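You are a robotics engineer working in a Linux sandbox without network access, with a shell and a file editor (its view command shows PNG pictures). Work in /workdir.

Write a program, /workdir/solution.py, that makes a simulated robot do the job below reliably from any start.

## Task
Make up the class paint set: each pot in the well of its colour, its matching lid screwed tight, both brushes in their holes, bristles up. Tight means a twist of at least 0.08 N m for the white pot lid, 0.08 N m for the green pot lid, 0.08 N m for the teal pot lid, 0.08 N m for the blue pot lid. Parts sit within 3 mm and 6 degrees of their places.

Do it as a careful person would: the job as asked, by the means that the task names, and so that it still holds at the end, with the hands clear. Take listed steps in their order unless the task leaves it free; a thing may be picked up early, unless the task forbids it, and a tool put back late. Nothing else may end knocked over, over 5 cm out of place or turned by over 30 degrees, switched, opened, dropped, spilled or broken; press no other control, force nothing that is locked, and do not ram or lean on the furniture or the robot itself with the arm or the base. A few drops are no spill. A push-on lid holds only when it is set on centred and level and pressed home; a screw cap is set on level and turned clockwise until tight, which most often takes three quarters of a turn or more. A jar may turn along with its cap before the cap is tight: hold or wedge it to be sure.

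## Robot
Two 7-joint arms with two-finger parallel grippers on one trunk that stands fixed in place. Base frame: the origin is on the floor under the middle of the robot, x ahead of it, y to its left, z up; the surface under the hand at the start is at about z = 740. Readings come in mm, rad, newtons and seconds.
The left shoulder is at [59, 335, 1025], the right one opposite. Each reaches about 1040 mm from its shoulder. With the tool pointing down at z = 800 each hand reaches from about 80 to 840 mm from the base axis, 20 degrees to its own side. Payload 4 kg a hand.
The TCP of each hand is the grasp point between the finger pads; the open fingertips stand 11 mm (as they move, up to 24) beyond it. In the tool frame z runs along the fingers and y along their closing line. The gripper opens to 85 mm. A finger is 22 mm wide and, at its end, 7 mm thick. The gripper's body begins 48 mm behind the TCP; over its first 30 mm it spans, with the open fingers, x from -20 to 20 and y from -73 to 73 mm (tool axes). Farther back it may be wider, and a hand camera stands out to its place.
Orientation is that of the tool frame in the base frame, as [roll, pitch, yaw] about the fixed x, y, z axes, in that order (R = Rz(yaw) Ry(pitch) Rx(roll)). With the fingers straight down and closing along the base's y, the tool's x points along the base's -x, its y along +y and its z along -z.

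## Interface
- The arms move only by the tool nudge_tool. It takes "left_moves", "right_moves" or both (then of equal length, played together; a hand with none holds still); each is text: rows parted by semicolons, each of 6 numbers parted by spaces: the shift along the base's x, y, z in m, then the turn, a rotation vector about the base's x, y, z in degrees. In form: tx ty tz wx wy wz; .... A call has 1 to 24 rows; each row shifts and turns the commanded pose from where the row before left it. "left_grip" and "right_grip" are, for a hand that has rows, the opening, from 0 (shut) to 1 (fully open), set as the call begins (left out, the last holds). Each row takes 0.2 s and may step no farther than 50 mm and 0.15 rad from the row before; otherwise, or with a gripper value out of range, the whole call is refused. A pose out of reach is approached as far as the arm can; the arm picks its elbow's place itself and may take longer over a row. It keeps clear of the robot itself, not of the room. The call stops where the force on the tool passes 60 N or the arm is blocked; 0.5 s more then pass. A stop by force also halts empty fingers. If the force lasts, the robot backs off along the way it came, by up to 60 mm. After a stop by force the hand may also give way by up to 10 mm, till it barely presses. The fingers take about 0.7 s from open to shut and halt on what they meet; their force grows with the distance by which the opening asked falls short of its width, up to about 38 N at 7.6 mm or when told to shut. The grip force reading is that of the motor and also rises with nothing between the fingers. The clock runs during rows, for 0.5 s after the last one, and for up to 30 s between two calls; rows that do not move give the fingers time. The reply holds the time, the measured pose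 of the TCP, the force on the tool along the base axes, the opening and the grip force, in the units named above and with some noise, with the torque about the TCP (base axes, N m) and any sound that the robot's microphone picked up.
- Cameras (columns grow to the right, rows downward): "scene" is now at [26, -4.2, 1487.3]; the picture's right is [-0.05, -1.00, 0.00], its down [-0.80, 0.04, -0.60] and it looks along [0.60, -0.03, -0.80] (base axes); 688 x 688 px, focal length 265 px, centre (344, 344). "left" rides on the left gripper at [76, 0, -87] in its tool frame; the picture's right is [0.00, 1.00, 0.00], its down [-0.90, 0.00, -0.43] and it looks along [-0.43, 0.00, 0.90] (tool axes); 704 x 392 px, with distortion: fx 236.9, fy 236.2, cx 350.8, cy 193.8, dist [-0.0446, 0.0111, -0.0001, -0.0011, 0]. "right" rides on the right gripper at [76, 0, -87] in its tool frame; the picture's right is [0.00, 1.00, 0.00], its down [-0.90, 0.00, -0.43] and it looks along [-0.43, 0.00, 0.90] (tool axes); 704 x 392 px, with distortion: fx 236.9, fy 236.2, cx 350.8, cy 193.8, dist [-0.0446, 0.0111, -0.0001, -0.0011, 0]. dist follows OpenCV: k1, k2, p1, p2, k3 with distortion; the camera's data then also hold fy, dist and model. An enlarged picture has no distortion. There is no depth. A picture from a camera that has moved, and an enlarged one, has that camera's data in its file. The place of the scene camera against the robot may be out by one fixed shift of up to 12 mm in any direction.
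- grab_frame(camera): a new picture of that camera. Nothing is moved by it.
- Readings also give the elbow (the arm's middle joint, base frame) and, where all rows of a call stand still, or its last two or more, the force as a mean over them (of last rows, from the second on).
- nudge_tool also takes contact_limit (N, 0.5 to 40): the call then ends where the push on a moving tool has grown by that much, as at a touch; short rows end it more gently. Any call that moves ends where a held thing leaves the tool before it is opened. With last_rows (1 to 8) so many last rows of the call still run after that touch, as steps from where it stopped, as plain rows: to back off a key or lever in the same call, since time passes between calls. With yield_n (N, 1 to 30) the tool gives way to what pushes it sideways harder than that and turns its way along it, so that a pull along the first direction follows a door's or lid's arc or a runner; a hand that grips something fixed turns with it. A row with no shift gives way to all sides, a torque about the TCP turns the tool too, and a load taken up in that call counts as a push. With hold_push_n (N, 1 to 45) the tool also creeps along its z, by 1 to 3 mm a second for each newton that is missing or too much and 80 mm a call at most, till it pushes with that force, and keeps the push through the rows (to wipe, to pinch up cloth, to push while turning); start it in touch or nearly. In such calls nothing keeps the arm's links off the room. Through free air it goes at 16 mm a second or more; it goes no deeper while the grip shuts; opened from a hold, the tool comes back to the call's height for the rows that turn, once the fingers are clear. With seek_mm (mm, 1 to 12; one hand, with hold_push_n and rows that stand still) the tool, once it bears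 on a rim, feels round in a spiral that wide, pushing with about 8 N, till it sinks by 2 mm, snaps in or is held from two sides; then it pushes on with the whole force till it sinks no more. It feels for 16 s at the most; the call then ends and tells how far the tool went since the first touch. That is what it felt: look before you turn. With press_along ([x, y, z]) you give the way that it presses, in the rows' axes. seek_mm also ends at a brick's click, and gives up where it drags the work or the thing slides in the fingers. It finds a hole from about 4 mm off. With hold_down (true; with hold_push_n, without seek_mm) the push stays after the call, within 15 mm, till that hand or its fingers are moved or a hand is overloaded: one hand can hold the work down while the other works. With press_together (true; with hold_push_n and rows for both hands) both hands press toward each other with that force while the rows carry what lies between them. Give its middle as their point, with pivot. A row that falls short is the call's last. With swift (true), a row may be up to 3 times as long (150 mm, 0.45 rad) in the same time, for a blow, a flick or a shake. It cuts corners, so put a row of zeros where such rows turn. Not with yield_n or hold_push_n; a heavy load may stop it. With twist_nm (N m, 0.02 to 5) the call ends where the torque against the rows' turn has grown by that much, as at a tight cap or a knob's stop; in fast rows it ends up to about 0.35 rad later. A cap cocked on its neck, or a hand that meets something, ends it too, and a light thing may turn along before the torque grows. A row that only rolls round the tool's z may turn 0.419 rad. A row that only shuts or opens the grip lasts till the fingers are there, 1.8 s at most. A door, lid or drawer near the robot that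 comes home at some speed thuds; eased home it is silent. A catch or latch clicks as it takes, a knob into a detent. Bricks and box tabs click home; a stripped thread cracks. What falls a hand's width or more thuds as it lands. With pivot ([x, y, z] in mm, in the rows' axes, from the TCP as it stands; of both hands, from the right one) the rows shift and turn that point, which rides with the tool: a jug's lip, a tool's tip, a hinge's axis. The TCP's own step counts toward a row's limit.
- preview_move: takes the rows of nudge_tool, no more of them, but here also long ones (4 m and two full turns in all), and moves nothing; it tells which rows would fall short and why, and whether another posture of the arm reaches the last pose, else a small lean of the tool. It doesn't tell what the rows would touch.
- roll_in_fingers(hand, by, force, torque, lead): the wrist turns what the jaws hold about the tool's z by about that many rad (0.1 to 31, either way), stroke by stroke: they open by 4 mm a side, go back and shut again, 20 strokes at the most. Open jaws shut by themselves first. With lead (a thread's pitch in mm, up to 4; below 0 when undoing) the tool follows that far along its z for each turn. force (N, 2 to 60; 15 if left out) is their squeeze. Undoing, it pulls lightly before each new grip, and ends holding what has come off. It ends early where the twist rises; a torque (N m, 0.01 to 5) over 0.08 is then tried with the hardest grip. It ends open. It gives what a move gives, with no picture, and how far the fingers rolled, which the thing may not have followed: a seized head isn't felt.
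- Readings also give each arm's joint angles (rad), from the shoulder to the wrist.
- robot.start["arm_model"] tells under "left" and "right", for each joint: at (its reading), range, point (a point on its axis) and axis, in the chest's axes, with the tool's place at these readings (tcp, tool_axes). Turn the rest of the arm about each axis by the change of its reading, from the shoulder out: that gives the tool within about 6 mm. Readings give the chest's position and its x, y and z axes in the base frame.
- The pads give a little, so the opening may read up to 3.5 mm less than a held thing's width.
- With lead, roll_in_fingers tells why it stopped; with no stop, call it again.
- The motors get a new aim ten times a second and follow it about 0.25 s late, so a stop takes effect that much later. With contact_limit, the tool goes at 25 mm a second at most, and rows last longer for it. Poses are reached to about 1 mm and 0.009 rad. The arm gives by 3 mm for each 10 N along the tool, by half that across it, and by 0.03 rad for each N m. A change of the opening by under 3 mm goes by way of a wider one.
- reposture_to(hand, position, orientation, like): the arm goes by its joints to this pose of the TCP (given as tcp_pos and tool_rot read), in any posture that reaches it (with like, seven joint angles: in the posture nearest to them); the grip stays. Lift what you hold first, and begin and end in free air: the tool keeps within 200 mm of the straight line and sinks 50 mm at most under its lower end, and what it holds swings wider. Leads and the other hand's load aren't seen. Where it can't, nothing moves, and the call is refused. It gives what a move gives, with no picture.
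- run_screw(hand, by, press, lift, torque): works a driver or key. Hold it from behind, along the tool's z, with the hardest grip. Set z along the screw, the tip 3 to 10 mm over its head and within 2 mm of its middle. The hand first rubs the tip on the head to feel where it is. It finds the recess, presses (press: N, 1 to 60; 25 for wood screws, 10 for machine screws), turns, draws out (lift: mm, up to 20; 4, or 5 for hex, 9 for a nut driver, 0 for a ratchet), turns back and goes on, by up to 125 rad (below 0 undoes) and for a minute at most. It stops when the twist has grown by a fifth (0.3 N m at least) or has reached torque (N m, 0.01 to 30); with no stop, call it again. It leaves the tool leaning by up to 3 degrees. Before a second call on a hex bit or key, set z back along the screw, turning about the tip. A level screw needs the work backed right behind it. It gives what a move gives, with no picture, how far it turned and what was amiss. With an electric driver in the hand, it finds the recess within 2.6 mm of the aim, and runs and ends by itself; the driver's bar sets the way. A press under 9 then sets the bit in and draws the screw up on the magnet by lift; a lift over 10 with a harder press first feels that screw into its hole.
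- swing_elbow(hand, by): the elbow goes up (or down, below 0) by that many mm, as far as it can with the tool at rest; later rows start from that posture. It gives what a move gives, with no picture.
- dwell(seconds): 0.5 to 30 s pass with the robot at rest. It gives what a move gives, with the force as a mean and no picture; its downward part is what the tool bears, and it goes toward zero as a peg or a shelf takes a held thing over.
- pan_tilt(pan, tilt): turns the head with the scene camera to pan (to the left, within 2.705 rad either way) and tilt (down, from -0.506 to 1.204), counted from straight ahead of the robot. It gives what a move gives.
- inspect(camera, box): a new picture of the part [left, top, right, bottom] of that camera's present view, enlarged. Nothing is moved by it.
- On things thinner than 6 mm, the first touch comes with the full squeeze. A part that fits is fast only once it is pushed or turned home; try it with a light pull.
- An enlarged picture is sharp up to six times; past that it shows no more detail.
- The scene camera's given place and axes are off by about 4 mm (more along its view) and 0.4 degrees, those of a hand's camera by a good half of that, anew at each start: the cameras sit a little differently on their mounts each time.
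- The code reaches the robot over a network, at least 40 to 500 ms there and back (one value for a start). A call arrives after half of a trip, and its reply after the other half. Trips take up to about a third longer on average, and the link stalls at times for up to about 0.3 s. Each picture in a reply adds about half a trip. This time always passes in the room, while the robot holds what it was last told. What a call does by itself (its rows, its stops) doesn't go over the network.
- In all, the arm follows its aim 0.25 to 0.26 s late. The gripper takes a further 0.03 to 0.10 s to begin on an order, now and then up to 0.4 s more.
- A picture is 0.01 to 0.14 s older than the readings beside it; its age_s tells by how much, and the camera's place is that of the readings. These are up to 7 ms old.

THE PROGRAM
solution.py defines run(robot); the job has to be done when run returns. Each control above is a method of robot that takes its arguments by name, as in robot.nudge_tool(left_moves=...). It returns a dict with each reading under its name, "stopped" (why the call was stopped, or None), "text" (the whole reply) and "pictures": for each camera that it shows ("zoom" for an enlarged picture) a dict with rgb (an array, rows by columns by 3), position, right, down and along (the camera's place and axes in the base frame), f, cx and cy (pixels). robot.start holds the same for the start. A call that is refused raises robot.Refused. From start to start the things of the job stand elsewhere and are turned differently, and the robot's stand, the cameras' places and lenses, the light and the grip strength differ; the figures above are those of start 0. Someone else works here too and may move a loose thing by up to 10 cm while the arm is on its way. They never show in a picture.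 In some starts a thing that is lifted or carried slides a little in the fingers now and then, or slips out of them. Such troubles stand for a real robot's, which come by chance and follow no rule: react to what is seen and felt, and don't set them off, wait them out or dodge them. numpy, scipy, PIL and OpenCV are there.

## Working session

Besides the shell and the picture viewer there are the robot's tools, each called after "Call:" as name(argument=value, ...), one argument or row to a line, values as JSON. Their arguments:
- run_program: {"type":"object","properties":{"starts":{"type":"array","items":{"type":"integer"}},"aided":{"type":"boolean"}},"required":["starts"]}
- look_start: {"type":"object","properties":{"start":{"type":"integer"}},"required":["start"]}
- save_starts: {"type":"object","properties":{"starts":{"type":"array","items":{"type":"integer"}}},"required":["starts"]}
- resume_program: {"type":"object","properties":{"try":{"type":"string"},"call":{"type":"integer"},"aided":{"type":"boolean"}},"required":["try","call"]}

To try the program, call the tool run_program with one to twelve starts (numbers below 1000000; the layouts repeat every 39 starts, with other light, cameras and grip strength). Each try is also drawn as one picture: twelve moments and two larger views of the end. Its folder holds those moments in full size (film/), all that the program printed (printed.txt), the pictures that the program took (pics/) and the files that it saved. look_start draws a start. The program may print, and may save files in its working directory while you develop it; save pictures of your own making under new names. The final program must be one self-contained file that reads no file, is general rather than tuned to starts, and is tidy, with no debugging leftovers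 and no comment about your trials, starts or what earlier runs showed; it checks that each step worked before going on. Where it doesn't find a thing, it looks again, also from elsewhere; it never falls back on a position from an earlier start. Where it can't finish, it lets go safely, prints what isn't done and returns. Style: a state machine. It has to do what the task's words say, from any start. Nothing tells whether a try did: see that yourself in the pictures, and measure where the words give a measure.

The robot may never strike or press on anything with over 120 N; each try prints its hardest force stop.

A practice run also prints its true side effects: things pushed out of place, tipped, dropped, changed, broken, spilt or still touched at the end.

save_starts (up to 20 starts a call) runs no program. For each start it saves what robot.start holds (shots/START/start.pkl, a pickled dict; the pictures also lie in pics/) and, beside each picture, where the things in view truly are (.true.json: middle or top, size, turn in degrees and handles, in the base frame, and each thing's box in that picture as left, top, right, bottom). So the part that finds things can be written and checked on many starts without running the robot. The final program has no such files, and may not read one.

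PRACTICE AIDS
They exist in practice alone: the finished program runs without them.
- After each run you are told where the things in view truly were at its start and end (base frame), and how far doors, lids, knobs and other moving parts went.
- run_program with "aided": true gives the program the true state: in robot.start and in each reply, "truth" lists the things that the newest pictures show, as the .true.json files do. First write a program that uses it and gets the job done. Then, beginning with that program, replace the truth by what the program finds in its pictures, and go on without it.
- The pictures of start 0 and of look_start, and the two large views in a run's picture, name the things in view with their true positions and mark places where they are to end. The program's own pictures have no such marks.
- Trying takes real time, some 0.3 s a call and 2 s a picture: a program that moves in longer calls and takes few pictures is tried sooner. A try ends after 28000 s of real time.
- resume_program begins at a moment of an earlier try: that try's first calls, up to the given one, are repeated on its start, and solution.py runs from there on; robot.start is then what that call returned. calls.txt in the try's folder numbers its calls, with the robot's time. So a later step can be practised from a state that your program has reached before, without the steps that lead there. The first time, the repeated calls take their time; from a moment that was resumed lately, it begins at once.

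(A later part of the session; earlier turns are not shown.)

Call:
run_program(
  starts=[0],
  aided=true,
)

```text
start 0: the program ran to its end; ended at 6 s after 10 calls; force stops 0; side effects: none; picture: runs/004_start0/film.png
truly, at the start (base frame, mm): paint pot holder middle [598.0, -80.0, 754.0], turned -90.0 degrees; white enamel pot middle [469.0, 42.0, 766.0], turned -166.0 degrees; green enamel pot middle [716.0, 173.0, 778.0], turned -135.0 degrees; teal enamel pot middle [711.0, 32.0, 766.0], turned -26.0 degrees; blue enamel pot middle [564.0, 347.0, 766.0], turned 41.0 degrees; chubby yellow brush middle [658.0, -410.0, 821.0], turned -89.0 degrees; chubby yellow brush middle [657.0, -340.0, 821.0], turned -89.0 degrees; white pot lid middle [443.0, -19.0, 746.0], turned -129.0 degrees; green pot lid middle [495.0, -118.0, 746.0], turned -20.0 degrees; teal pot lid middle [466.0, -262.0, 746.0], turned -172.0 degrees; blue pot lid middle [713.0, -104.0, 746.0], turned -133.0 degrees; pot board middle [627.0, 184.0, 746.0], turned -92.0 degrees; lid board middle [577.0, -382.0, 749.0], turned -89.0 degrees
truly, at the end (base frame, mm): paint pot holder middle [598.0, -80.0, 754.0], turned -90.0 degrees; white enamel pot middle [469.0, 42.0, 766.0], turned -166.0 degrees; green enamel pot middle [716.0, 173.0, 778.0], turned -135.0 degrees; teal enamel pot middle [711.0, 32.0, 766.0], turned -26.0 degrees; blue enamel pot middle [564.0, 347.0, 766.0], turned 41.0 degrees; chubby yellow brush middle [658.0, -410.0, 821.0], turned -89.0 degrees; chubby yellow brush middle [657.0, -340.0, 821.0], turned -89.0 degrees; white pot lid middle [443.0, -19.0, 746.0], turned -129.0 degrees; green pot lid middle [495.0, -118.0, 746.0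], turned -20.0 degrees; teal pot lid middle [466.0, -262.0, 746.0], turned -172.0 degrees; blue pot lid middle [713.0, -104.0, 746.0], turned -133.0 degrees; lid board middle [577.0, -382.0, 749.0], turned -89.0 degrees
t_top_z': [740.0, 758.0]}]}
{}
{'zoom': {'position': array([  25.9,   -4.2, 1487.3]), 'right': array([-0.0512, -0.9987,  0.    ]), 'down': array([-0.7979,  0.0409, -0.6014]), 'along': array([ 0.6006, -0.0308, -0.799 ]), 'f': 570.6, 'cx': 309.6, 'cy': 352.6, 'age_s': 0.026, 'rgb': (688, 688, 3)}}
{'stopped': None, 'text': 'left hand would fall short: row 5 (row 5: joint 7 at its end (1 is at the shoulder); short by 0.0 mm and 0.349 rad; another posture of the arm reaches the last pose)', 'left hand would fall short': 'row 5 (row 5: joint 7 at its end (1 is at the shoulder); short by 0.0 mm and 0.349 rad; another posture of the arm reaches the last pose)', 'truth': [{'name': 'paint pot holder', 'centre': [598.0, -80.0, 754.0], 'size': [280.0, 130.0, 28.0], 'yaw': -90.0, 'tilt': 0, 'foot_top_z': [740.0, 768.0]}, {'name': 'white enamel pot', 'centre': [469.0, 42.0, 766.0], 'size': [36.0, 36.0, 52.0], 'yaw': -166.0, 'tilt': 0, 'foot_top_z': [740.0, 792.0]}, {'name': 'green enamel pot', 'centre': [716.0, 173.0, 778.0], 'size': [36.0, 36.0, 52.0], 'yaw': -135.0, 'tilt': 0, 'foot_top_z': [752.0, 804.0]}, {'name': 'teal enamel pot', 'centre': [711.0, 32.0, 766.0], 'size': [36.0, 36.0, 52.0], 'yaw': -26.0, 'tilt': 0, 'foot_top_z': [740.0, 792.0]}, {'name': 'blue enamel pot', 'centre': [564.0, 347.0, 766.0], 'size': [36.0, 36.0, 52.0], 'yaw': 41.0, 'tilt': 0, 'foot_top_z': [740.0, 792.0]}, {'name': 'chubby yellow brush', 'centre': [658.0, -410.0, 821.0], 'size': [12.0, 12.0, 150.0], 'yaw': -89.0, 'tilt': 0, 'foot_top_z': [746.0, 896.0]}, {'name': 'chubby yellow brush',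 'centre': [657.0, -340.0, 821.0], 'size': [12.0, 12.0, 150.0], 'yaw': -89.0, 'tilt': 0, 'foot_top_z': [746.0, 896.0]}, {'name': 'white pot lid', 'centre': [443.0, -19.0, 746.0], 'size': [34.0, 34.0, 13.0], 'yaw': -129.0, 'tilt': 0, 'foot_top_z': [740.0, 753.0]}, {'name': 'green pot lid', 'centre': [495.0, -118.0, 746.0], 'size': [34.0, 34.0, 13.0], 'yaw': -20.0, 'tilt': 0, 'foot_top_z': [740.0, 753.0]}, {'name': 'teal pot lid', 'centre': [466.0, -262.0, 746.0], 'size': [34.0, 34.0, 13.0], 'yaw': -172.0, 'tilt': 0, 'foot_top_z': [740.0, 753.0]}, {'name': 'blue pot lid', 'centre': [713.0, -104.0, 746.0], 'size': [34.0, 34.0, 13.0], 'yaw': -133.0, 'tilt': 0, 'foot_top_z': [740.0, 753.0]}, {'name': 'lid board', 'centre': [577.0, -382.0, 749.0], 'size': [200.0, 220.0, 18.0], 'yaw': -89.0, 'tilt': 0, 'foot_top_z': [740.0, 758.0]}], 'pictures': {}}
dict_keys(['stopped', 'text', 'taken', 'truth', 'pictures'])
```

```bash
cd /workdir; ls -R runs/004_start0; cut -c1-1500 runs/004_start0/printed.txt; cat runs/004_start0/calls.txt | cut -c1-200
```

```text
runs/004_start0:
calls.txt
film
film.png
pics
printed.txt
solution.py

runs/004_start0/film:
00_0s.png
01_0s.png
02_5s.png
03_5s.png
04_5s.png
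05_5s.png
06_5s.png
07_5s.png
08_5s.png
09_5s.png
10_6s.png
11_6s.png

runs/004_start0/pics:
000_left.json
000_left.png
000_right.json
000_right.png
000_scene.json
000_scene.png
001_zoom.json
001_zoom.png
002_zoom.json
002_zoom.png
003_zoom.json
003_zoom.png
004_zoom.json
004_zoom.png
005_zoom.json
005_zoom.png
007_zoom.json
007_zoom.png
008_zoom.json
008_zoom.png
011_scene.json
011_scene.png
{'stopped': None, 'text': '5.29 times; it has an f, cx and cy of its own', '5.29 times; it has an f, cx and cy of its own': '', 'truth': [{'name': 'paint pot holder', 'centre': [598.0, -80.0, 754.0], 'size': [280.0, 130.0, 28.0], 'yaw': -90.0, 'tilt': 0, 'foot_top_z': [740.0, 768.0]}, {'name': 'white enamel pot', 'centre': [469.0, 42.0, 766.0], 'size': [36.0, 36.0, 52.0], 'yaw': -166.0, 'tilt': 0, 'foot_top_z': [740.0, 792.0]}, {'name': 'green enamel pot', 'centre': [716.0, 173.0, 778.0], 'size': [36.0, 36.0, 52.0], 'yaw': -135.0, 'tilt': 0, 'foot_top_z': [752.0, 804.0]}, {'name': 'teal enamel pot', 'centre': [711.0, 32.0, 766.0], 'size': [36.0, 36.0, 52.0], 'yaw': -26.0, 'tilt': 0, 'foot_top_z': [740.0, 792.0]}, {'name': 'blue enamel pot', 'centre': [564.0, 347.0, 766.0], 'size': [36.0, 36.0, 52.0], 'yaw': 41.0, 'tilt': 0, 'foot_top_z': [740.0, 792.0]}, {'name': 'chubby yellow brush', 'centre': [658.0, -410.0, 821.0], 'size': [12.0, 12.0, 150.0], 'yaw': -89.0, 'tilt': 0, 'foot_top_z': [746.0, 896.0]}, {'name': 'chubby yellow brush', 'centre': [657.0, -340.0, 821.0], 'size': [12.0, 12.0, 150.0], 'yaw': -89.0, 'tilt': 0, 'foot_top_z': [746.0, 896.0]}, {'name': 'white pot lid', 'centre': [443.0, -19.0, 746.0], 'size': [34.0, 34.0, 13.0], 'yaw': -129.0, 'tilt': 0, 'foot_top_z': [740.0, 753.0]}, {'name': 'green pot lid', 'centre': [495.0, -118.0, 746.0], 'size': [34.0, 34.0, 13.0], 'yaw':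 -20.0, 'tilt': 0, 'foot_top_z': [740.0, 753.0]}, {'name': 'teal pot lid', 'centre': [466.0, 
{'zoom': {'position': array([  26. ,   -4.2, 1487.3]), 'right': array([-0.0512, -0.9987,  0.    ]), 'down': array([-0.7979,  0.0409, -0.6014]), 'along': array([ 0.6006, -0.0308, -0.799 ]), 'f': 1404.5, 'cx': 285.8, 'cy': 762.1, 'age_s': 0.05, 'rgb': (688, 688, 3)}}
{'zoom': {'position': array([ 355.2, -158.7, 1140.7]), 'right': array([-6.e-04,  1.e+00, -5.e-04]), 'down': array([9.020e-01, 7.000e-04, 4.317e-01]), 'along': array([ 4.317e-01, -2.000e-04, -9.020e-01]), 'f': 530.2, 'cx': 226.5, 'cy': 169.0, 'age_s': 0.014, 'rgb': (390, 704, 3)}}
{'zoom': {'position': array([ 355.2, -158.7, 1140.7]), 'right': array([-6.e-04,  1.e+00, -5.e-04]), 'down': array([9.020e-01, 7.000e-04, 4.317e-01]), 'along': array([ 4.317e-01, -2.000e-04, -9.020e-01]), 'f': 1636.6, 'cx': -396.9, 'cy': 486.4, 'age_s': 0.046, 'rgb': (390, 704, 3)}}
{'stopped': None, 'text': "time_s: 4.8\nleft_tcp_pos: [340.2, 533.8, 1045.7]\nleft_tool_rot: [-3.14, 0.002, 3.141]\nleft_wrist_force: [0.2, 0.4, 0.7]\nleft_moment: [-0.03, 0.01, 0.0]\nleft_opening: 85.0\nleft_gripper_force: 0.0\nleft_joint angles: [-1.658, 0.613, -1.669, 1.721, 0.609, 1.501, 3.063]\nleft_elbow: [28.7, 565.6, 1372.6]\nright_tcp_pos: [309.8, -518.1, 1054.2]\nright_tool_rot: [3.138, 0.004, 3.14]\nright_wrist_force: [-0.4, 0.5, -0.5]\nright_moment: [-0.03, 0.0, -0.02]\nright_opening: 85.2\nright_gripper_force: 0.0\nright_joint angles: [-1.745, 0.684, -1.871, 1.789, 0.646, 1.583, 2.946]\nright_elbow: [4.4, -584.0, 1355.9]\nleft joints allow a turn about the tool's z of: [0.524, -6.283]\nright joints allow a turn about the tool's z of: [6.283, -0.524]\nchest position: [0.1, 0.1, 1024.9]\nchest axes: [[1.0, 0.0, 0.0], [0.0, 1.0, 0.0], [0.0, 0.0, 1.0]]\nhead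 pan, tilt: [-0.051, 0.925]", 'time_s': 4.8, 'left_tcp_pos': [340.2, 533.8, 1045.7], 'left_tool_rot': [-3.14, 0.002, 3.141], 'left_wrist_force': [0.2, 0.4, 0.7], 'left_moment': [-0.03, 0.01, 0.0], 'left_opening': 85.0, 'left_gripper_force': 0.0, 'left_joint angles': [-1.658, 0.613, -1.669, 1.721, 0.609, 1.501, 3.063], 'left_elbow': [28.7, 565.6, 1372.6], 'right_tcp_pos': [309.8, -518.1, 1054.2], 'right_tool_rot': [3.138, 0.004, 3.14], 'right_wrist_force': [-0.4, 0.5, -0.5], 'right_moment': [-0.03, 0.0, -0.02], 'right_opening': 85.2, 'right_gripper_force': 0.0, 'right_joint angles': [-1.745, 0.684, -1.871, 1.789, 0
{}
{'zoom': {'position': array([  25.9,   -4.2, 1487.3]), 'right': array([-0.0512, -0.9987,  0.    ]), 'down': array([-0.7979,  0.0409, -0.6014]), 'along': array([ 0.6006, -0.0308, -0.799 ]), 'f': 570.6, 'cx': 309.6, 'cy': 352.6, 'age_s': 0.026, 'rgb': (688, 688, 3)}}
{'stopped': None, 'text': 'left hand would fall short: row 5 (row 5: joint 7 at its end (1 is at the shoulder); short by 0.0 mm and 0.349 rad; another posture of the arm reaches the last pose)', 'left hand would fall short': 'row 5 (row 5: joint 7 at its end (1 is at the shoulder); short by 0.0 mm and 0.349 rad; another posture of the arm reaches the last pose)', 'truth': [{'name': 'paint pot holder', 'centre': [598.0, -80.0, 754.0], 'size': [280.0, 130.0, 28.0], 'yaw': -90.0, 'tilt': 0, 'foot_top_z': [740.0, 768.0]}, {'name': 'white enamel pot', 'centre': [469.0, 42.0, 766.0], 'size': [36.0, 36.0, 52.0], 'yaw': -166.0, 'tilt': 0, 'foot_top_z': [740.0, 792.0]}, {'name': 'green enamel pot', 'centre': [716.0, 173.0, 778.0], 'size': [36.0, 36.0, 52.0], 'yaw': -135.0, 'tilt': 0, 'foot_top_z': [752.0, 804.0]}, {'name': 'teal enamel pot', 'centre': [711.0, 32.0, 766.0], 'size': [36.0, 36.0, 52.0], 'yaw':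 -26.0, 'tilt': 0, 'foot_top_z': [740.0, 792.0]}, {'name': 'blue enamel pot', 'centre': [564.0, 347.0, 766.0], 'size': [36.0, 36.0, 52.0], 'yaw': 41.0, 'tilt': 0, 'foot_top_z': [740.0, 792.0]}, {'name': 'chubby yellow brush', 'centre': [658.0, -410.0, 821.0], 'size': [12.0, 12.0, 150.0], 'yaw': -89.0, 'tilt': 0, 'foot_top_z': [746.0, 896.0]}, {'name': 'chubby yellow brush', 'centre': [657.0, -340.0, 821.0], 'size': [12.0, 12.0, 150.0], 'yaw': -89.0, 'tilt': 0, 'foot_top_z': [746.0, 896.0]}, {'name': 'white pot lid', 'centre': [443.0, -19.0, 746.0], 'size': [34.0, 34.0, 13.0], 'yaw':
dict_keys(['stopped', 'text', 'taken', 'truth', 'pictures'])
1 0.1 s inspect
2 0.3 s inspect
3 0.5 s inspect
4 0.7 s inspect
5 0.9 s inspect
6 4.8 s nudge_tool
7 4.9 s inspect
8 5.1 s inspect
9 5.3 s preview_move
10 5.4 s grab_frame
```

View /workdir/runs/004_start0/film.png

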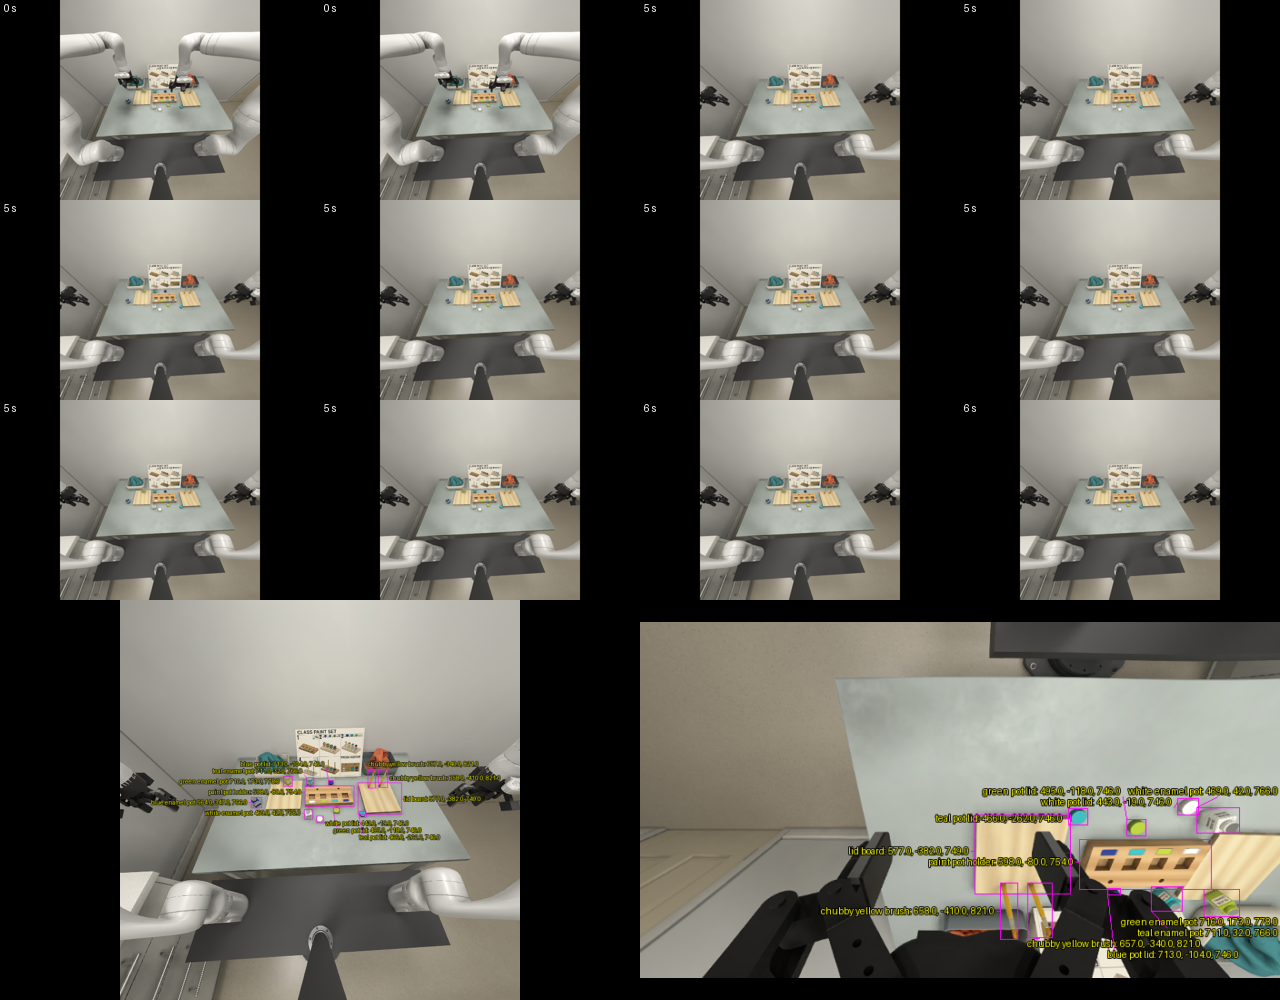

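View /workdir/runs/004_start0/pics/007_zoom.png

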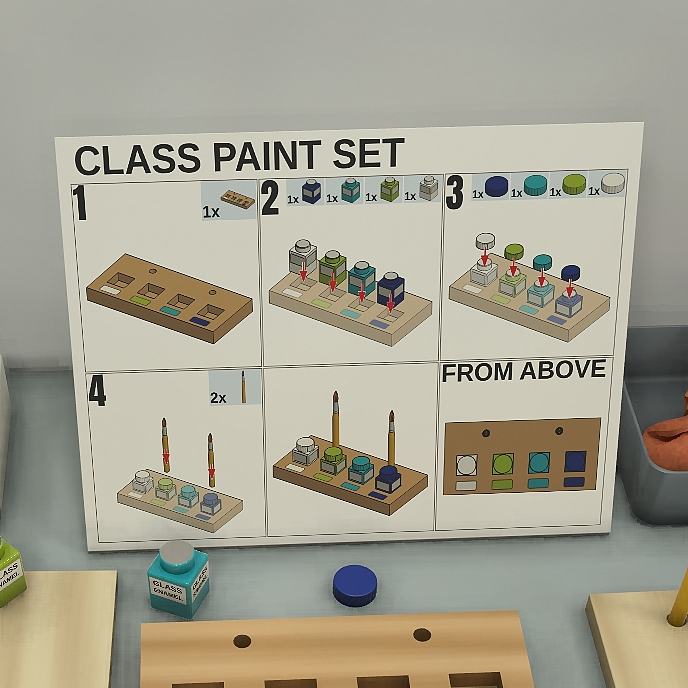

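View /workdir/runs/004_start0/pics/002_zoom.png

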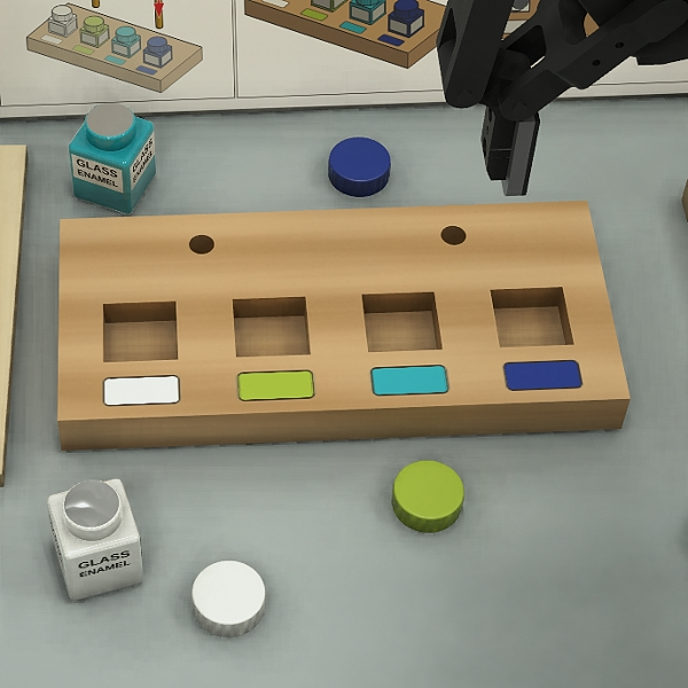

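View /workdir/runs/004_start0/pics/003_zoom.png

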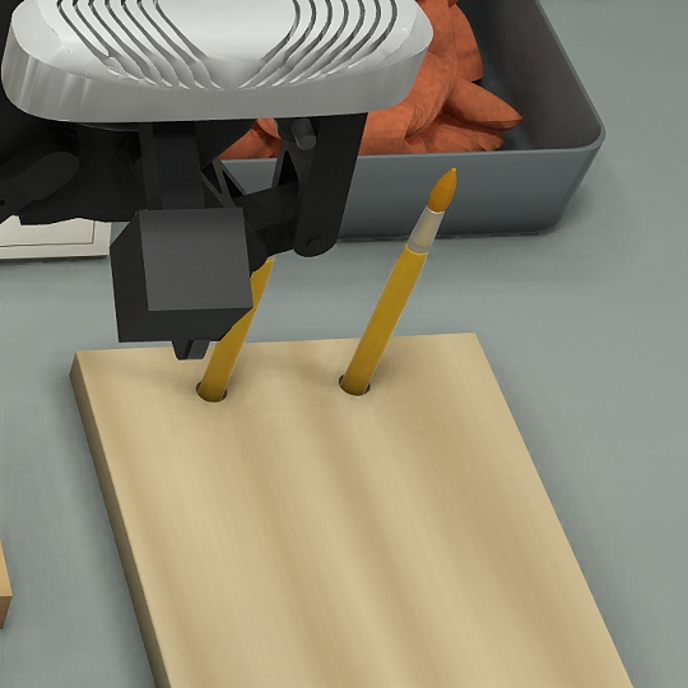

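View /workdir/runs/004_start0/pics/005_zoom.png

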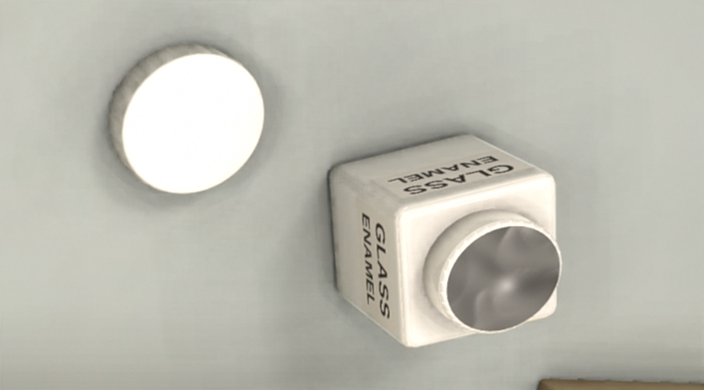

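```bash
cd /workdir; mkdir -p v; python3 - <<'E'
import pickle,numpy as np,cv2
ims=[]
for s in range(40):
    d=pickle.load(open(f'shots/{s}/start.pkl','rb'))
    p=d['pictures']['scene']
    X,Y=np.meshgrid(np.linspace(950,350,150),np.linspace(620,-620,310),indexing='ij')
    P=np.stack([X,Y,np.full_like(X,750)],-1)-p['position']
    z=P@p['along'];u=P@p['right']/z*p['f']+p['cx'];v=P@p['down']/z*p['f']+p['cy']
    im=cv2.remap(p['rgb'],u.astype('f4'),v.astype('f4'),cv2.INTER_CUBIC)
    cv2.putText(im,str(s),(2,145),0,.5,(255,0,0),1)
    ims.append(im)
M=np.vstack([np.hstack(ims[i:i+5]) for i in range(0,40,5)])
cv2.imwrite('v/m.png',M[...,::-1])
E
```

```text
(no output)
```

View /workdir/v/m.png

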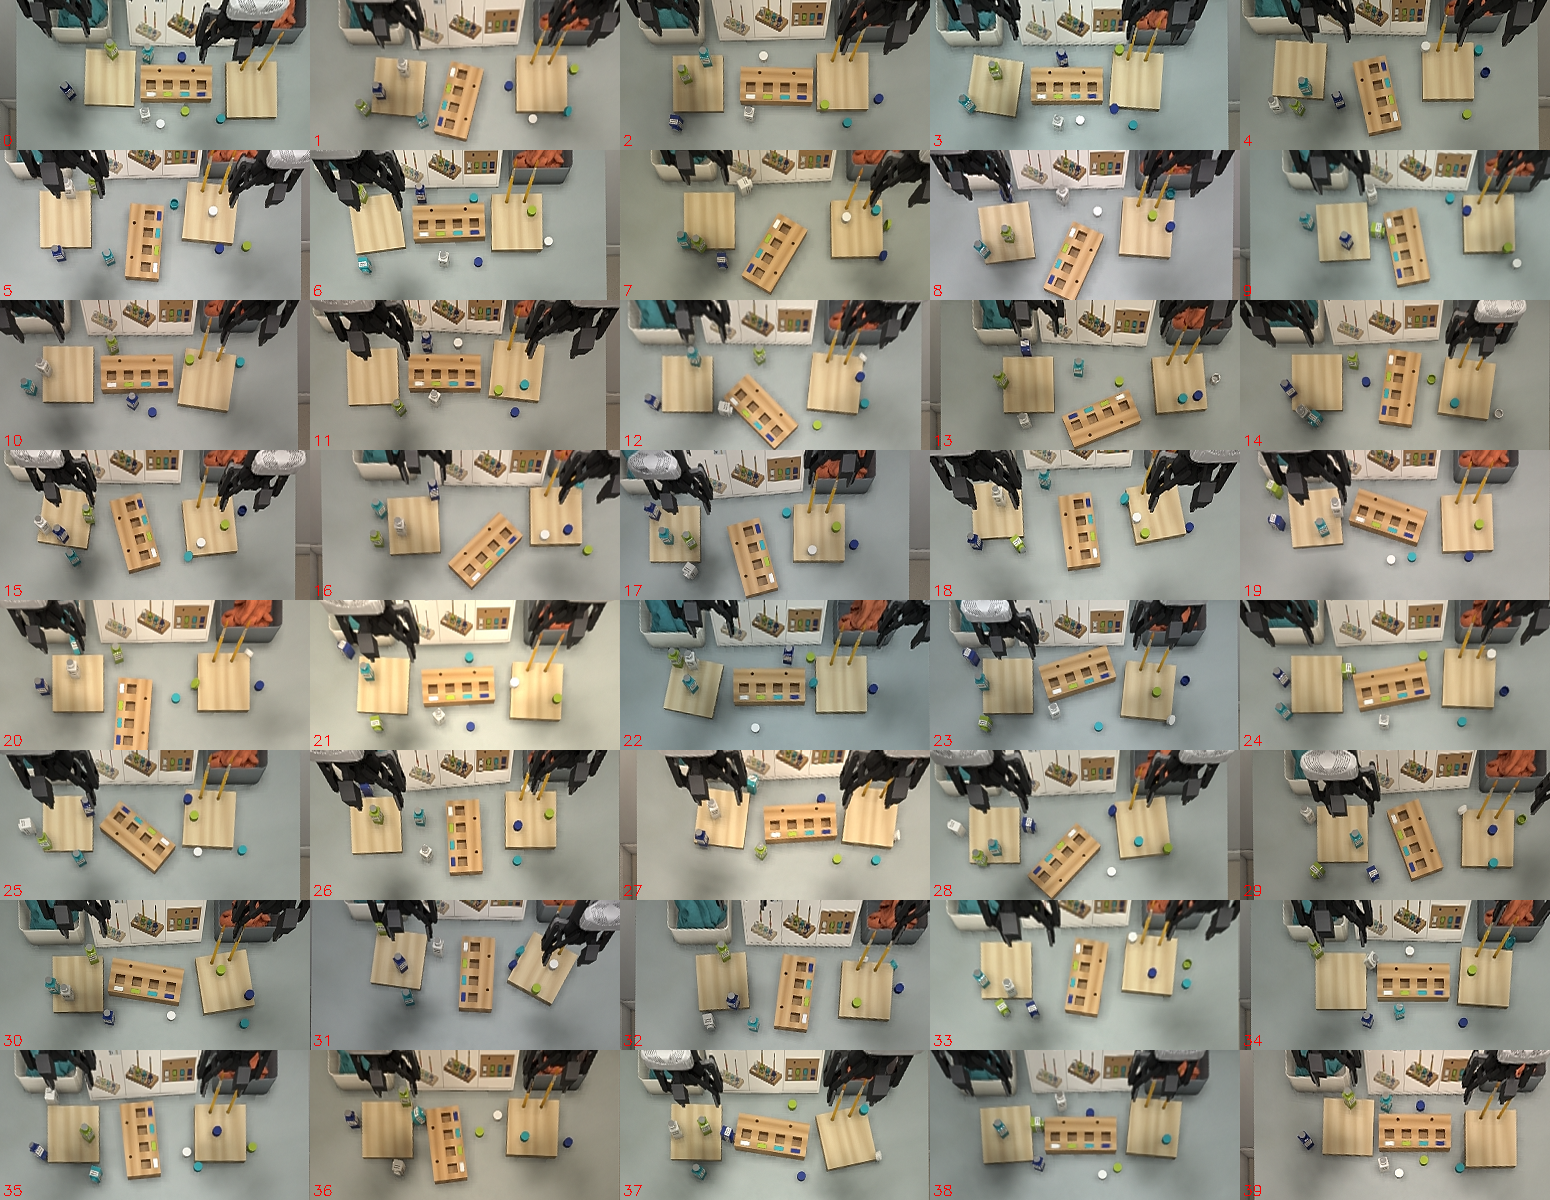

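```bash
cd /workdir; mkdir -p dev; cat > dev/base0.py <<'E'
import numpy as np, pickle, time
from scipy.spatial.transform import Rotation as Rot
def down(az):
    c,s=np.cos(np.radians(az)),np.sin(np.radians(az))
    return np.array([[c,s,0],[s,-c,0],[0,0,-1.]])
class B:
    def __init__(s,robot):
        s.robot=robot; s.r=robot.start; s.pics=[]; s.truth=robot.start.get('truth')
    def pose(s,h):
        return np.array(s.r[h+'_tcp_pos']),Rot.from_euler('xyz',s.r[h+'_tool_rot']).as_matrix()
    def rows(s,h,d,w=(0,0,0),n=None,grip=None,**k):
        d=np.array(d,float);w=np.array(w,float)
        n=n or int(max(np.linalg.norm(d)/45,np.linalg.norm(w)/.14)+1)
        row=' '.join('%.6f'%x for x in [*(d/n/1000),*np.degrees(w/n)])
        while n>0:
            a={h+'_moves':'; '.join([row]*min(n,24))}
            if grip is not None: a[h+'_grip']=grip/85
            s.r=s.robot.nudge_tool(**a,**k); n-=24
        return s.r
    def go(s,h,p,R=None,**k):
        p0,R0=s.pose(h)
        w=Rot.from_matrix(R@R0.T).as_rotvec() if R is not None else (0,0,0)
        return s.rows(h,np.array(p)-p0,w,**k)
    def keep(s,r,cam,tag):
        p=dict(list(r['pictures'].values())[0]); p['cam']=cam;p['tag']=tag;p['truth']=r.get('truth')
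        p['read']={k:v for k,v in s.r.items() if k not in('pictures','truth','text')}
        s.pics.append(p); return p
    def frame(s,cam,tag=''):
        return s.keep(s.robot.grab_frame(camera=cam),cam,tag)
    def zoom(s,cam,P,rad,tag=''):
        c=s.robot.start['pictures'][cam]
        if cam=='scene': pos=c['position'];A=np.array([c['right'],c['down'],c['along']]);W,H=688,688
        else:
            p,R=s.pose(cam);pos=p+R@[76,0,-87];A=np.array([[0,1,0],[-.902,0,-.4316],[-.4316,0,.902]])@R.T;W,H=704,392
        q=A@(np.array(P)-pos);u=c['f']*q[0]/q[2]+c['cx'];v=c['f']*q[1]/q[2]+c['cy'];h=min(max(c['f']*rad/q[2],H/12),H/2);w=h*W/H
        u=np.clip(u,w,W-w);v=np.clip(v,h,H-h)
        return s.keep(s.robot.inspect(camera=cam,box=[int(u-w),int(v-h),int(u+w),int(v+h)]),cam,tag)
    def save(s):
        pickle.dump([{k:v for k,v in p.items() if k!='rgb'} for p in s.pics],open('pics.pkl','wb'))
    def show(s,h,tag=''):
        r=s.r
        print(tag,r['time_s'],r[h+'_tcp_pos'],r[h+'_tool_rot'],'F',r[h+'_wrist_force'],'M',r[h+'_moment'],'op',r[h+'_opening'],r[h+'_gripper_force'],r['stopped'],{k:v for k,v in r.items() if not k.startswith(('left_','right_','chest','head','time_s','text','truth','pictures','stopped')) and 'joints allow' not in k})
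E
cat dev/base0.py > solution.py; cat >> solution.py <<'E'
def run(robot):
    t0=time.time()
    b=B(robot)
    T={t['name']:t for t in b.truth}
    b.go('right',[400,-520,1050],down(-150))
    h='left'
    H=np.array(T['paint pot holder']['centre'])
    for az in [150,90,0,-90]:
        p=[H[0],H[1],900]
        b.go(h,p,down(az)); b.show(h,'go %s'%p); print(b.r['left_joint angles'])
        b.go(h,p,down(az)); b.show(h,'again')
        b.go(h,p,down(az)); b.show(h,'again')
        b.rows(h,[0,0,0]); b.show(h,'zero')
        b.frame(h,'holder')
        b.zoom(h,H+[0,0,14],80,'holder')
        b.zoom('scene',[H[0],H[1],950],170,'hand')
    for i in range(4):
        b.rows(h,[0.5,0,0]); b.show(h,'dx.5')
    for i in range(4):
        b.rows(h,[-0.5,0,0]); b.show(h,'dx-.5')
    b.go(h,[500,100,950],down(0))
    for n in ['white enamel pot','blue enamel pot','teal enamel pot','green enamel pot']:
        c=np.array(T[n]['centre'])
        for az in [60,-60]:
            b.go(h,[min(c[0],690),c[1],870],down(az)); b.zoom(h,c,40,n)
    b.go(h,[400,520,1050],down(30))
    h='right'
    b.go(h,[450,-350,1000],down(-60))
    for n in ['white pot lid','blue pot lid','green pot lid']:
        c=np.array(T[n]['centre'])
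        for az in [-60,60]:
            b.go(h,[c[0],c[1],930],down(az)); b.zoom(h,c,30,n)
    b.go(h,[400,-520,1050],down(-30))
    for y in [350,0,-350]: b.zoom('scene',[650,y,750],230,'survey')
    b.save(); print(time.time()-t0)
E
```

```text
(no output)
```

Call:
run_program(
  starts=[23],
  aided=true,
)

```text
start 23: the program ran to its end; ended at 90 s after 72 calls; force stops 0; side effects: none; picture: runs/005_start23/film.png
truly, at the start (base frame, mm): paint pot holder middle [649.0, 25.0, 754.0], turned -72.0 degrees; white enamel pot middle [496.0, 116.0, 766.0], turned -64.0 degrees; green enamel pot middle [447.0, 392.0, 758.0], turned -102.0 degrees; teal enamel pot middle [604.0, 395.0, 778.0], turned -88.0 degrees; blue enamel pot middle [720.0, 450.0, 758.0], turned 152.0 degrees; chubby yellow brush middle [658.0, -297.0, 821.0], turned -96.0 degrees; chubby yellow brush middle [665.0, -227.0, 821.0], turned -96.0 degrees; white pot lid middle [463.0, -347.0, 756.0], turned 152.0 degrees; green pot lid middle [568.0, -287.0, 764.0], turned -44.0 degrees; teal pot lid middle [443.0, -59.0, 746.0], turned -25.0 degrees; blue pot lid middle [628.0, -409.0, 746.0], turned -131.0 degrees; lid board middle [582.0, -258.0, 749.0], turned -96.0 degrees; pot board middle [608.0, 305.0, 746.0], turned -90.0 degrees; leaflet middle [870.0, 47.0, 873.0], turned -90.0 degrees
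truly, at the end (base frame, mm): paint pot holder middle [649.0, 25.0, 754.0], turned -72.0 degrees; white enamel pot middle [496.0, 116.0, 766.0], turned -64.0 degrees; green enamel pot middle [447.0, 392.0, 758.0], turned -102.0 degrees; teal enamel pot middle [604.0, 395.0, 778.0], turned -88.0 degrees; blue enamel pot middle [720.0, 450.0, 758.0], turned 152.0 degrees; chubby yellow brush middle [658.0, -297.0, 821.0], turned -96.0 degrees; chubby yellow brush middle [665.0, -227.0, 821.0], turned -96.0 degrees; white pot lid middle [463.0, -347.0, 756.0], turned 152.0 degrees; green pot lid middle [568.0, -287.0, 764.0], turned -44.0 degrees; teal pot lid middle [443.0, -59.0, 746.0], turned -25.0 degrees; blue pot lid middle [628.0, -409.0, 746.0], turned -131.0 degrees; pot board middle [608.0, 305.0, 746.0], turned -90.0 degrees; lid board middle [582.0, -258.0, 749.0], turned -96.0 degrees
4(649.0), np.float64(25.0), 900] 13.1 [647.8, 27.1, 898.9] [-3.142, 0.0, 2.301] F [-0.1, -0.4, 0.3] M [0.01, 0.02, -0.01] op 85.2 0.1 None {'left hand out of reach, approached as far as the arm can': 'row 1 (row 1: joint 7 at its end (1 is at the shoulder); short by 1.0 mm and 0.14 rad)'}
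[0.187, 1.365, -1.756, 0.714, 1.573, 1.847, 3.065]
again 13.9 [647.9, 28.3, 898.8] [-3.142, 0.0, 2.301] F [-0.9, 0.1, -0.1] M [-0.02, 0.0, 0.02] op 85.2 0.1 None {'left hand out of reach, approached as far as the arm can': 'row 1 (row 1: joint 7 at its end (1 is at the shoulder); short by 1.0 mm and 0.14 rad)'}
again 14.6 [647.8, 29.0, 897.5] [-3.142, 0.0, 2.301] F [0.3, -0.1, -0.1] M [0.03, 0.02, -0.04] op 85.2 0.1 None {'left hand out of reach, approached as far as the arm can': 'row 1 (row 1: joint 7 at its end (1 is at the shoulder); short by 1.0 mm and 0.14 rad)'}
zero 15.4 [647.7, 28.9, 897.6] [-3.142, 0.0, 2.301] F [-0.4, 0.2, -0.2] M [0.0, -0.02, 0.01] op 85.2 0.1 None {}
go [np.float64(649.0), np.float64(25.0), 900] 19.9 [648.9, 26.0, 899.7] [3.14, 0.007, -1.573] F [-0.3, -0.2, -0.4] M [0.01, 0.05, -0.04] op 85.2 0.0 None {}
[0.197, 1.351, -1.712, 0.691, 1.539, 1.836, 0.665]
again 20.7 [650.2, 24.9, 900.0] [-3.141, -0.002, -1.574] F [0.8, -0.7, 0.3] M [-0.01, -0.02, -0.02] op 85.2 0.1 None {}
again 21.4 [647.8, 24.7, 900.0] [-3.141, -0.002, -1.574] F [-0.8, 0.7, 0.2] M [0.01, 0.01, -0.01] op 85.2 0.0 None {}
zero 22.2 [647.7, 24.5, 900.0] [-3.141, -0.002, -1.574] F [-0.3, 1.1, -0.2] M [0.0, -0.05, 0.0] op 85.2 0.0 None {}
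dx.5 23.3 [647.7, 24.5, 900.0] [-3.141, -0.002, -1.574] F [-1.2, -0.2, 0.7] M [-0.03, -0.02, -0.02] op 85.2 0.0 None {}
dx.5 24.0 [648.8, 24.6, 899.9] [-3.141, -0.002, -1.574] F [-0.1, 0.5, 0.1] M [0.02, -0.02, 0.0] op 85.2 0.0 None {}
dx.5 24.8 [649.7, 24.6, 899.9] [-3.141, -0.002, -1.576] F [-0.7, 0.9, 0.3] M [0.04, -0.04, -0.02] op 85.2 0.1 None {}
dx.5 25.6 [649.7, 24.6, 901.2] [-3.141, -0.002, -1.574] F [0.9, 0.2, -0.3] M [0.03, -0.02, 0.01] op 85.2 0.0 None {}
dx-.5 26.3 [649.7, 24.7, 901.1] [-3.141, -0.002, -1.574] F [1.0, -0.3, 0.1] M [-0.01, 0.01, 0.04] op 85.2 0.0 None {}
dx-.5 27.1 [648.9, 24.9, 901.1] [-3.141, -0.002, -1.574] F [-0.4, 0.6, 0.6] M [0.0, 0.0, -0.01] op 85.2 0.0 None {}
dx-.5 27.9 [648.8, 24.8, 901.1] [-3.141, -0.002, -1.574] F [-0.8, 0.1, -0.2] M [0.01, 0.02, 0.01] op 85.2 0.1 None {}
dx-.5 28.6 [648.0, 25.7, 901.1] [-3.141, -0.002, -1.574] F [0.0, 0.3, -0.6] M [0.01, -0.02, 0.01] op 85.2 0.1 None {}
56.37753248214722
```

```bash
cd /workdir; ls runs/005_start23 runs/005_start23/pics/*.png; head -16 runs/005_start23/printed.txt | cut -c1-330; cd runs/005_start23; python3 - <<'E'
import cv2,glob,numpy as np
f=sorted(glob.glob('pics/*.png'))[3:]
ims=[cv2.imread(x) for x in f]
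a=[i[:390] for i in ims if i.shape[1]==704]
print(len(a))
M=np.vstack([np.hstack(a[i:i+2]) for i in range(8,16,2)])
cv2.imwrite('/workdir/v/m.png',M)
E
```

```text
runs/005_start23/pics/000_left.png
runs/005_start23/pics/000_right.png
runs/005_start23/pics/000_scene.png
runs/005_start23/pics/007_left.png
runs/005_start23/pics/008_zoom.png
runs/005_start23/pics/009_zoom.png
runs/005_start23/pics/015_left.png
runs/005_start23/pics/016_zoom.png
runs/005_start23/pics/017_zoom.png
runs/005_start23/pics/022_left.png
runs/005_start23/pics/023_zoom.png
runs/005_start23/pics/025_zoom.png
runs/005_start23/pics/031_left.png
runs/005_start23/pics/032_zoom.png
runs/005_start23/pics/033_zoom.png
runs/005_start23/pics/046_zoom.png
runs/005_start23/pics/049_zoom.png
runs/005_start23/pics/051_zoom.png
runs/005_start23/pics/054_zoom.png
runs/005_start23/pics/056_zoom.png
runs/005_start23/pics/059_zoom.png
runs/005_start23/pics/061_zoom.png
runs/005_start23/pics/064_zoom.png
runs/005_start23/pics/069_zoom.png
runs/005_start23/pics/071_zoom.png
runs/005_start23/pics/074_zoom.png
runs/005_start23/pics/076_zoom.png
runs/005_start23/pics/079_zoom.png
runs/005_start23/pics/081_zoom.png
runs/005_start23/pics/084_zoom.png
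runs/005_start23/pics/085_zoom.png
runs/005_start23/pics/086_zoom.png

runs/005_start23:
calls.txt
film
film.png
pics
pics.pkl
printed.txt
solution.py
go [np.float64(649.0), np.float64(25.0), 900] 5.1 [649.5, 25.4, 900.1] [-3.14, -0.003, 2.616] F [0.0, 0.9, 0.1] M [0.03, 0.01, -0.02] op 85.2 0.2 None {}
[0.267, 1.094, -0.775, 0.691, 0.67, 1.522, 2.936]
again 5.8 [649.4, 25.0, 900.5] [-3.14, 0.002, 2.618] F [1.0, 0.2, -0.1] M [0.0, -0.02, 0.0] op 85.2 0.1 None {}
again 6.6 [648.5, 25.0, 899.4] [-3.14, 0.0, 2.618] F [0.5, -1.1, -0.1] M [0.0, 0.0, -0.02] op 85.2 0.1 None {}
zero 7.4 [648.5, 24.9, 899.6] [-3.14, 0.0, 2.618] F [0.1, -0.9, -0.4] M [-0.03, 0.01, 0.03] op 85.2 0.1 None {}
go [np.float64(649.0), np.float64(25.0), 900] 9.5 [648.0, 25.0, 899.8] [3.141, 0.0, 2.317] F [-0.4, -0.2, 0.2] M [0.0, 0.02, -0.04] op 85.2 0.1 None {'left hand out of reach, approached as far as the arm can': 'row 3 (row 3: joint 7 at its end (1 is at the shoulder); short by 1.0 mm and 0.087 rad)'}
[0.183, 1.302, -1.555, 0.705, 1.382, 1.765, 3.061]
again 10.5 [648.0, 24.9, 899.7] [-3.14, 0.0, 2.308] F [-0.4, -0.4, 0.3] M [0.0, 0.02, 0.03] op 85.2 0.0 None {'left hand out of reach, approached as far as the arm can': 'row 1 (row 1: joint 7 at its end (1 is at the shoulder); short by 1.0 mm and 0.105 rad)'}
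again 11.3 [648.0, 26.3, 900.0] [-3.142, 0.0, 2.301] F [0.7, -0.2, 0.6] M [0.0, -0.03, 0.02] op 85.2 0.1 None {'left hand out of reach, approached as far as the arm can': 'row 1 (row 1: joint 7 at its end (1 is at the shoulder); short by 1.0 mm and 0.122 rad)'}
zero 12.1 [647.9, 26.2, 900.0] [-3.142, 0.0, 2.301] F [0.1, 0.1, 0.3] M [-0.01, 0.02, 0.03] op 85.2 0.0 None {}
go [np.float64(649.0), np.float64(25.0), 900] 13.1 [647.8, 27.1, 898.9] [-3.142, 0.0, 2.301] F [-0.1, -0.4, 0.3] M [0.01, 0.02, -0.01] op 85.2 0.1 None {'left hand out of reach, approached as far as the arm can': 'row 1 (row 1: joint 7 at its end (1 is at the shoulder); short by 1.0 mm and 0.14 rad)'}
[0.187, 1.365, -1.756, 0.714, 1.573, 1.847, 3.065]
again 13.9 [647.9, 28.3, 898.8] [-3.142, 0.0, 2.301] F [-0.9, 0.1, -0.1] M [-0.02, 0.0, 0.02] op 85.2 0.1 None {'left hand out of reach, approached as far as the arm can': 'row 1 (row 1: joint 7 at its end (1 is at the shoulder); short by 1.0 mm and 0.14 rad)'}
again 14.6 [647.8, 29.0, 897.5] [-3.142, 0.0, 2.301] F [0.3, -0.1, -0.1] M [0.03, 0.02, -0.04] op 85.2 0.1 None {'left hand out of reach, approached as far as the arm can': 'row 1 (row 1: joint 7 at its end (1 is at the shoulder); short by 1.0 mm and 0.14 rad)'}
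zero 15.4 [647.7, 28.9, 897.6] [-3.142, 0.0, 2.301] F [-0.4, 0.2, -0.2] M [0.0, -0.02, 0.01] op 85.2 0.1 None {}
go [np.float64(649.0), np.float64(25.0), 900] 19.9 [648.9, 26.0, 899.7] [3.14, 0.007, -1.573] F [-0.3, -0.2, -0.4] M [0.01, 0.05, -0.04] op 85.2 0.0 None {}
22
```

View /workdir/v/m.png

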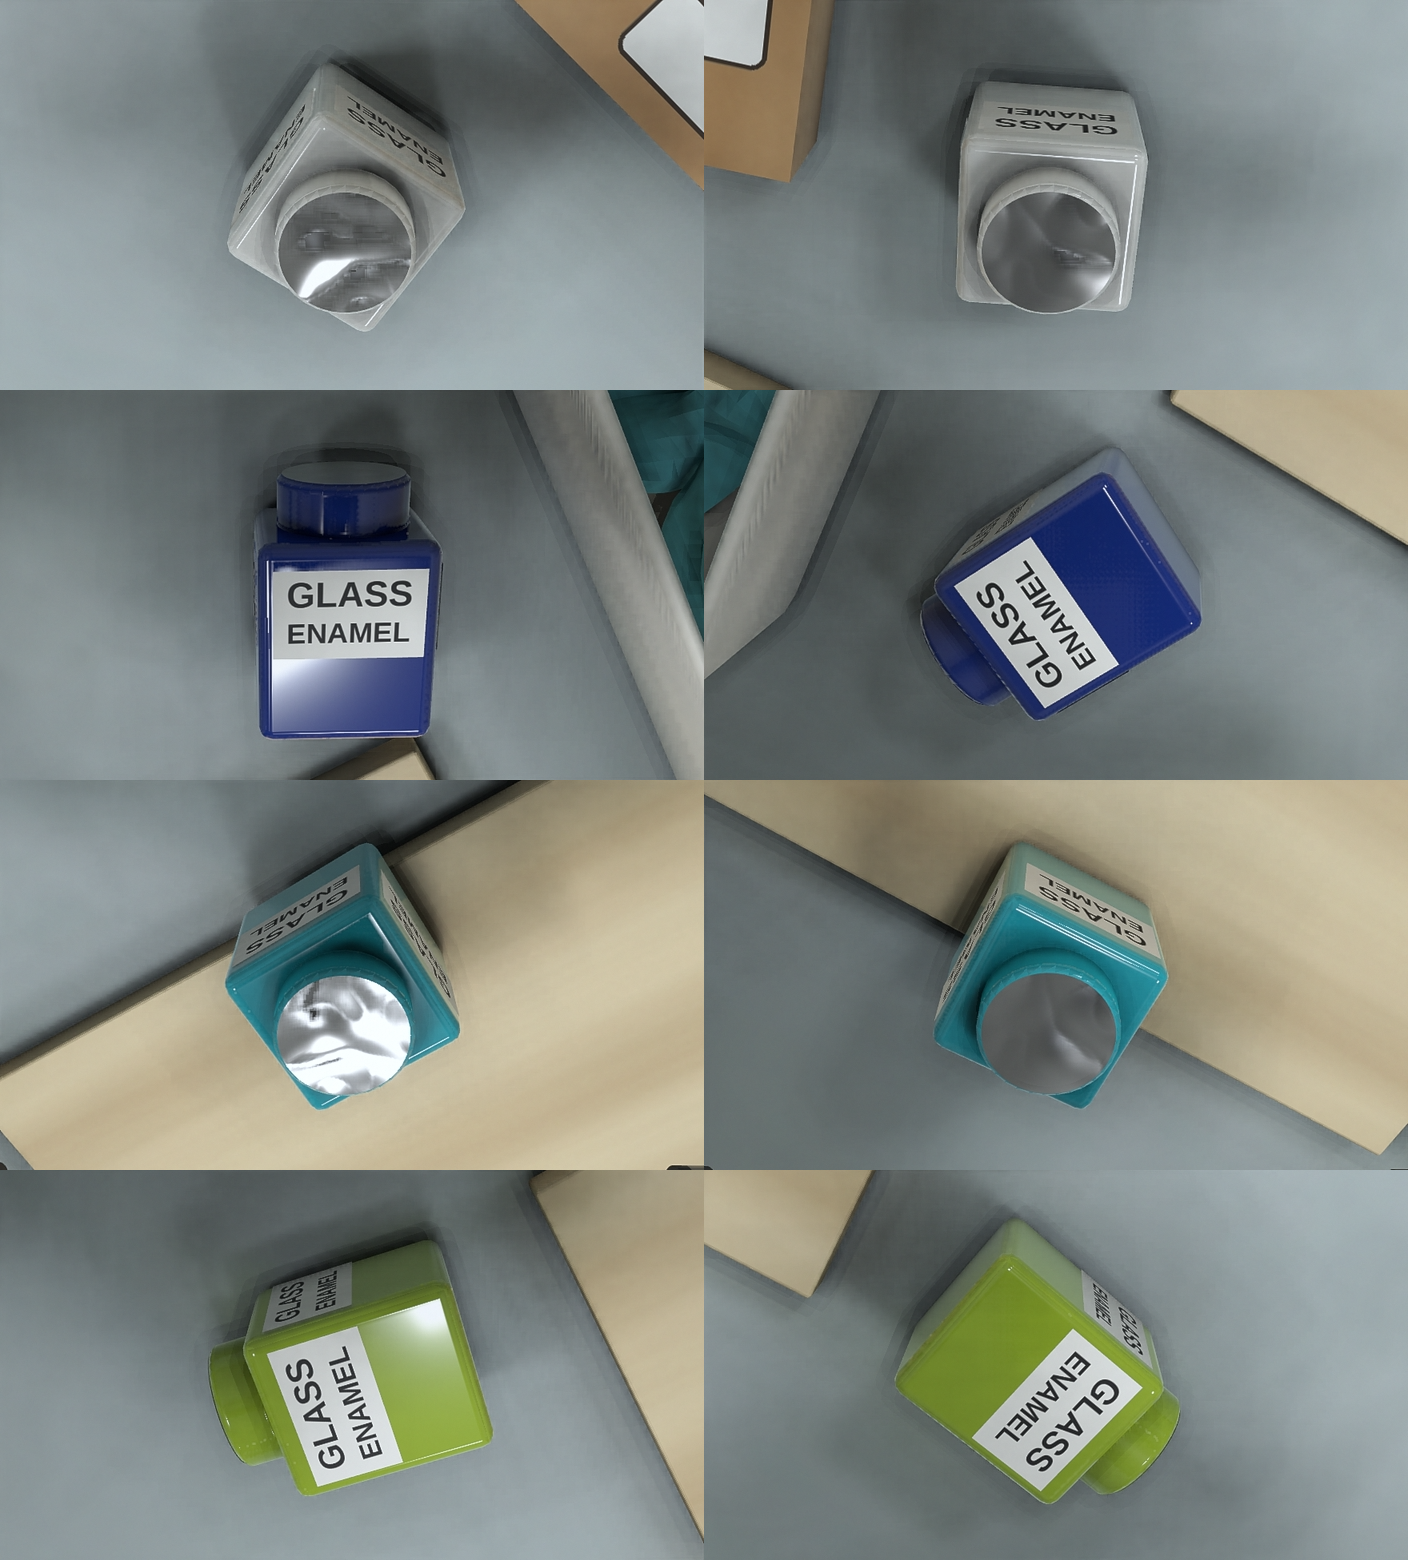

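```bash
cd /workdir/runs/005_start23; python3 - <<'E'
import cv2,glob,numpy as np
f=sorted(glob.glob('pics/*.png'))[3:]
ims=[cv2.imread(x) for x in f]
a=[i[:390] for i in ims if i.shape[1]==704]
a=[a[i] for i in [0,1,6,7,16,17,18,20]]
M=np.vstack([np.hstack(a[i:i+2]) for i in range(0,8,2)])
cv2.imwrite('/workdir/v/m.png',cv2.resize(M,None,fx=.8,fy=.8,interpolation=cv2.INTER_AREA))
a=[i for i in ims if i.shape[1]==688]
M=np.vstack([np.hstack([a[0],a[2],a[3]]),np.hstack(a[4:7])])
cv2.imwrite('/workdir/v/m2.png',cv2.resize(M,None,fx=.75,fy=.75,interpolation=cv2.INTER_AREA))
E
```

```text
(no output)
```

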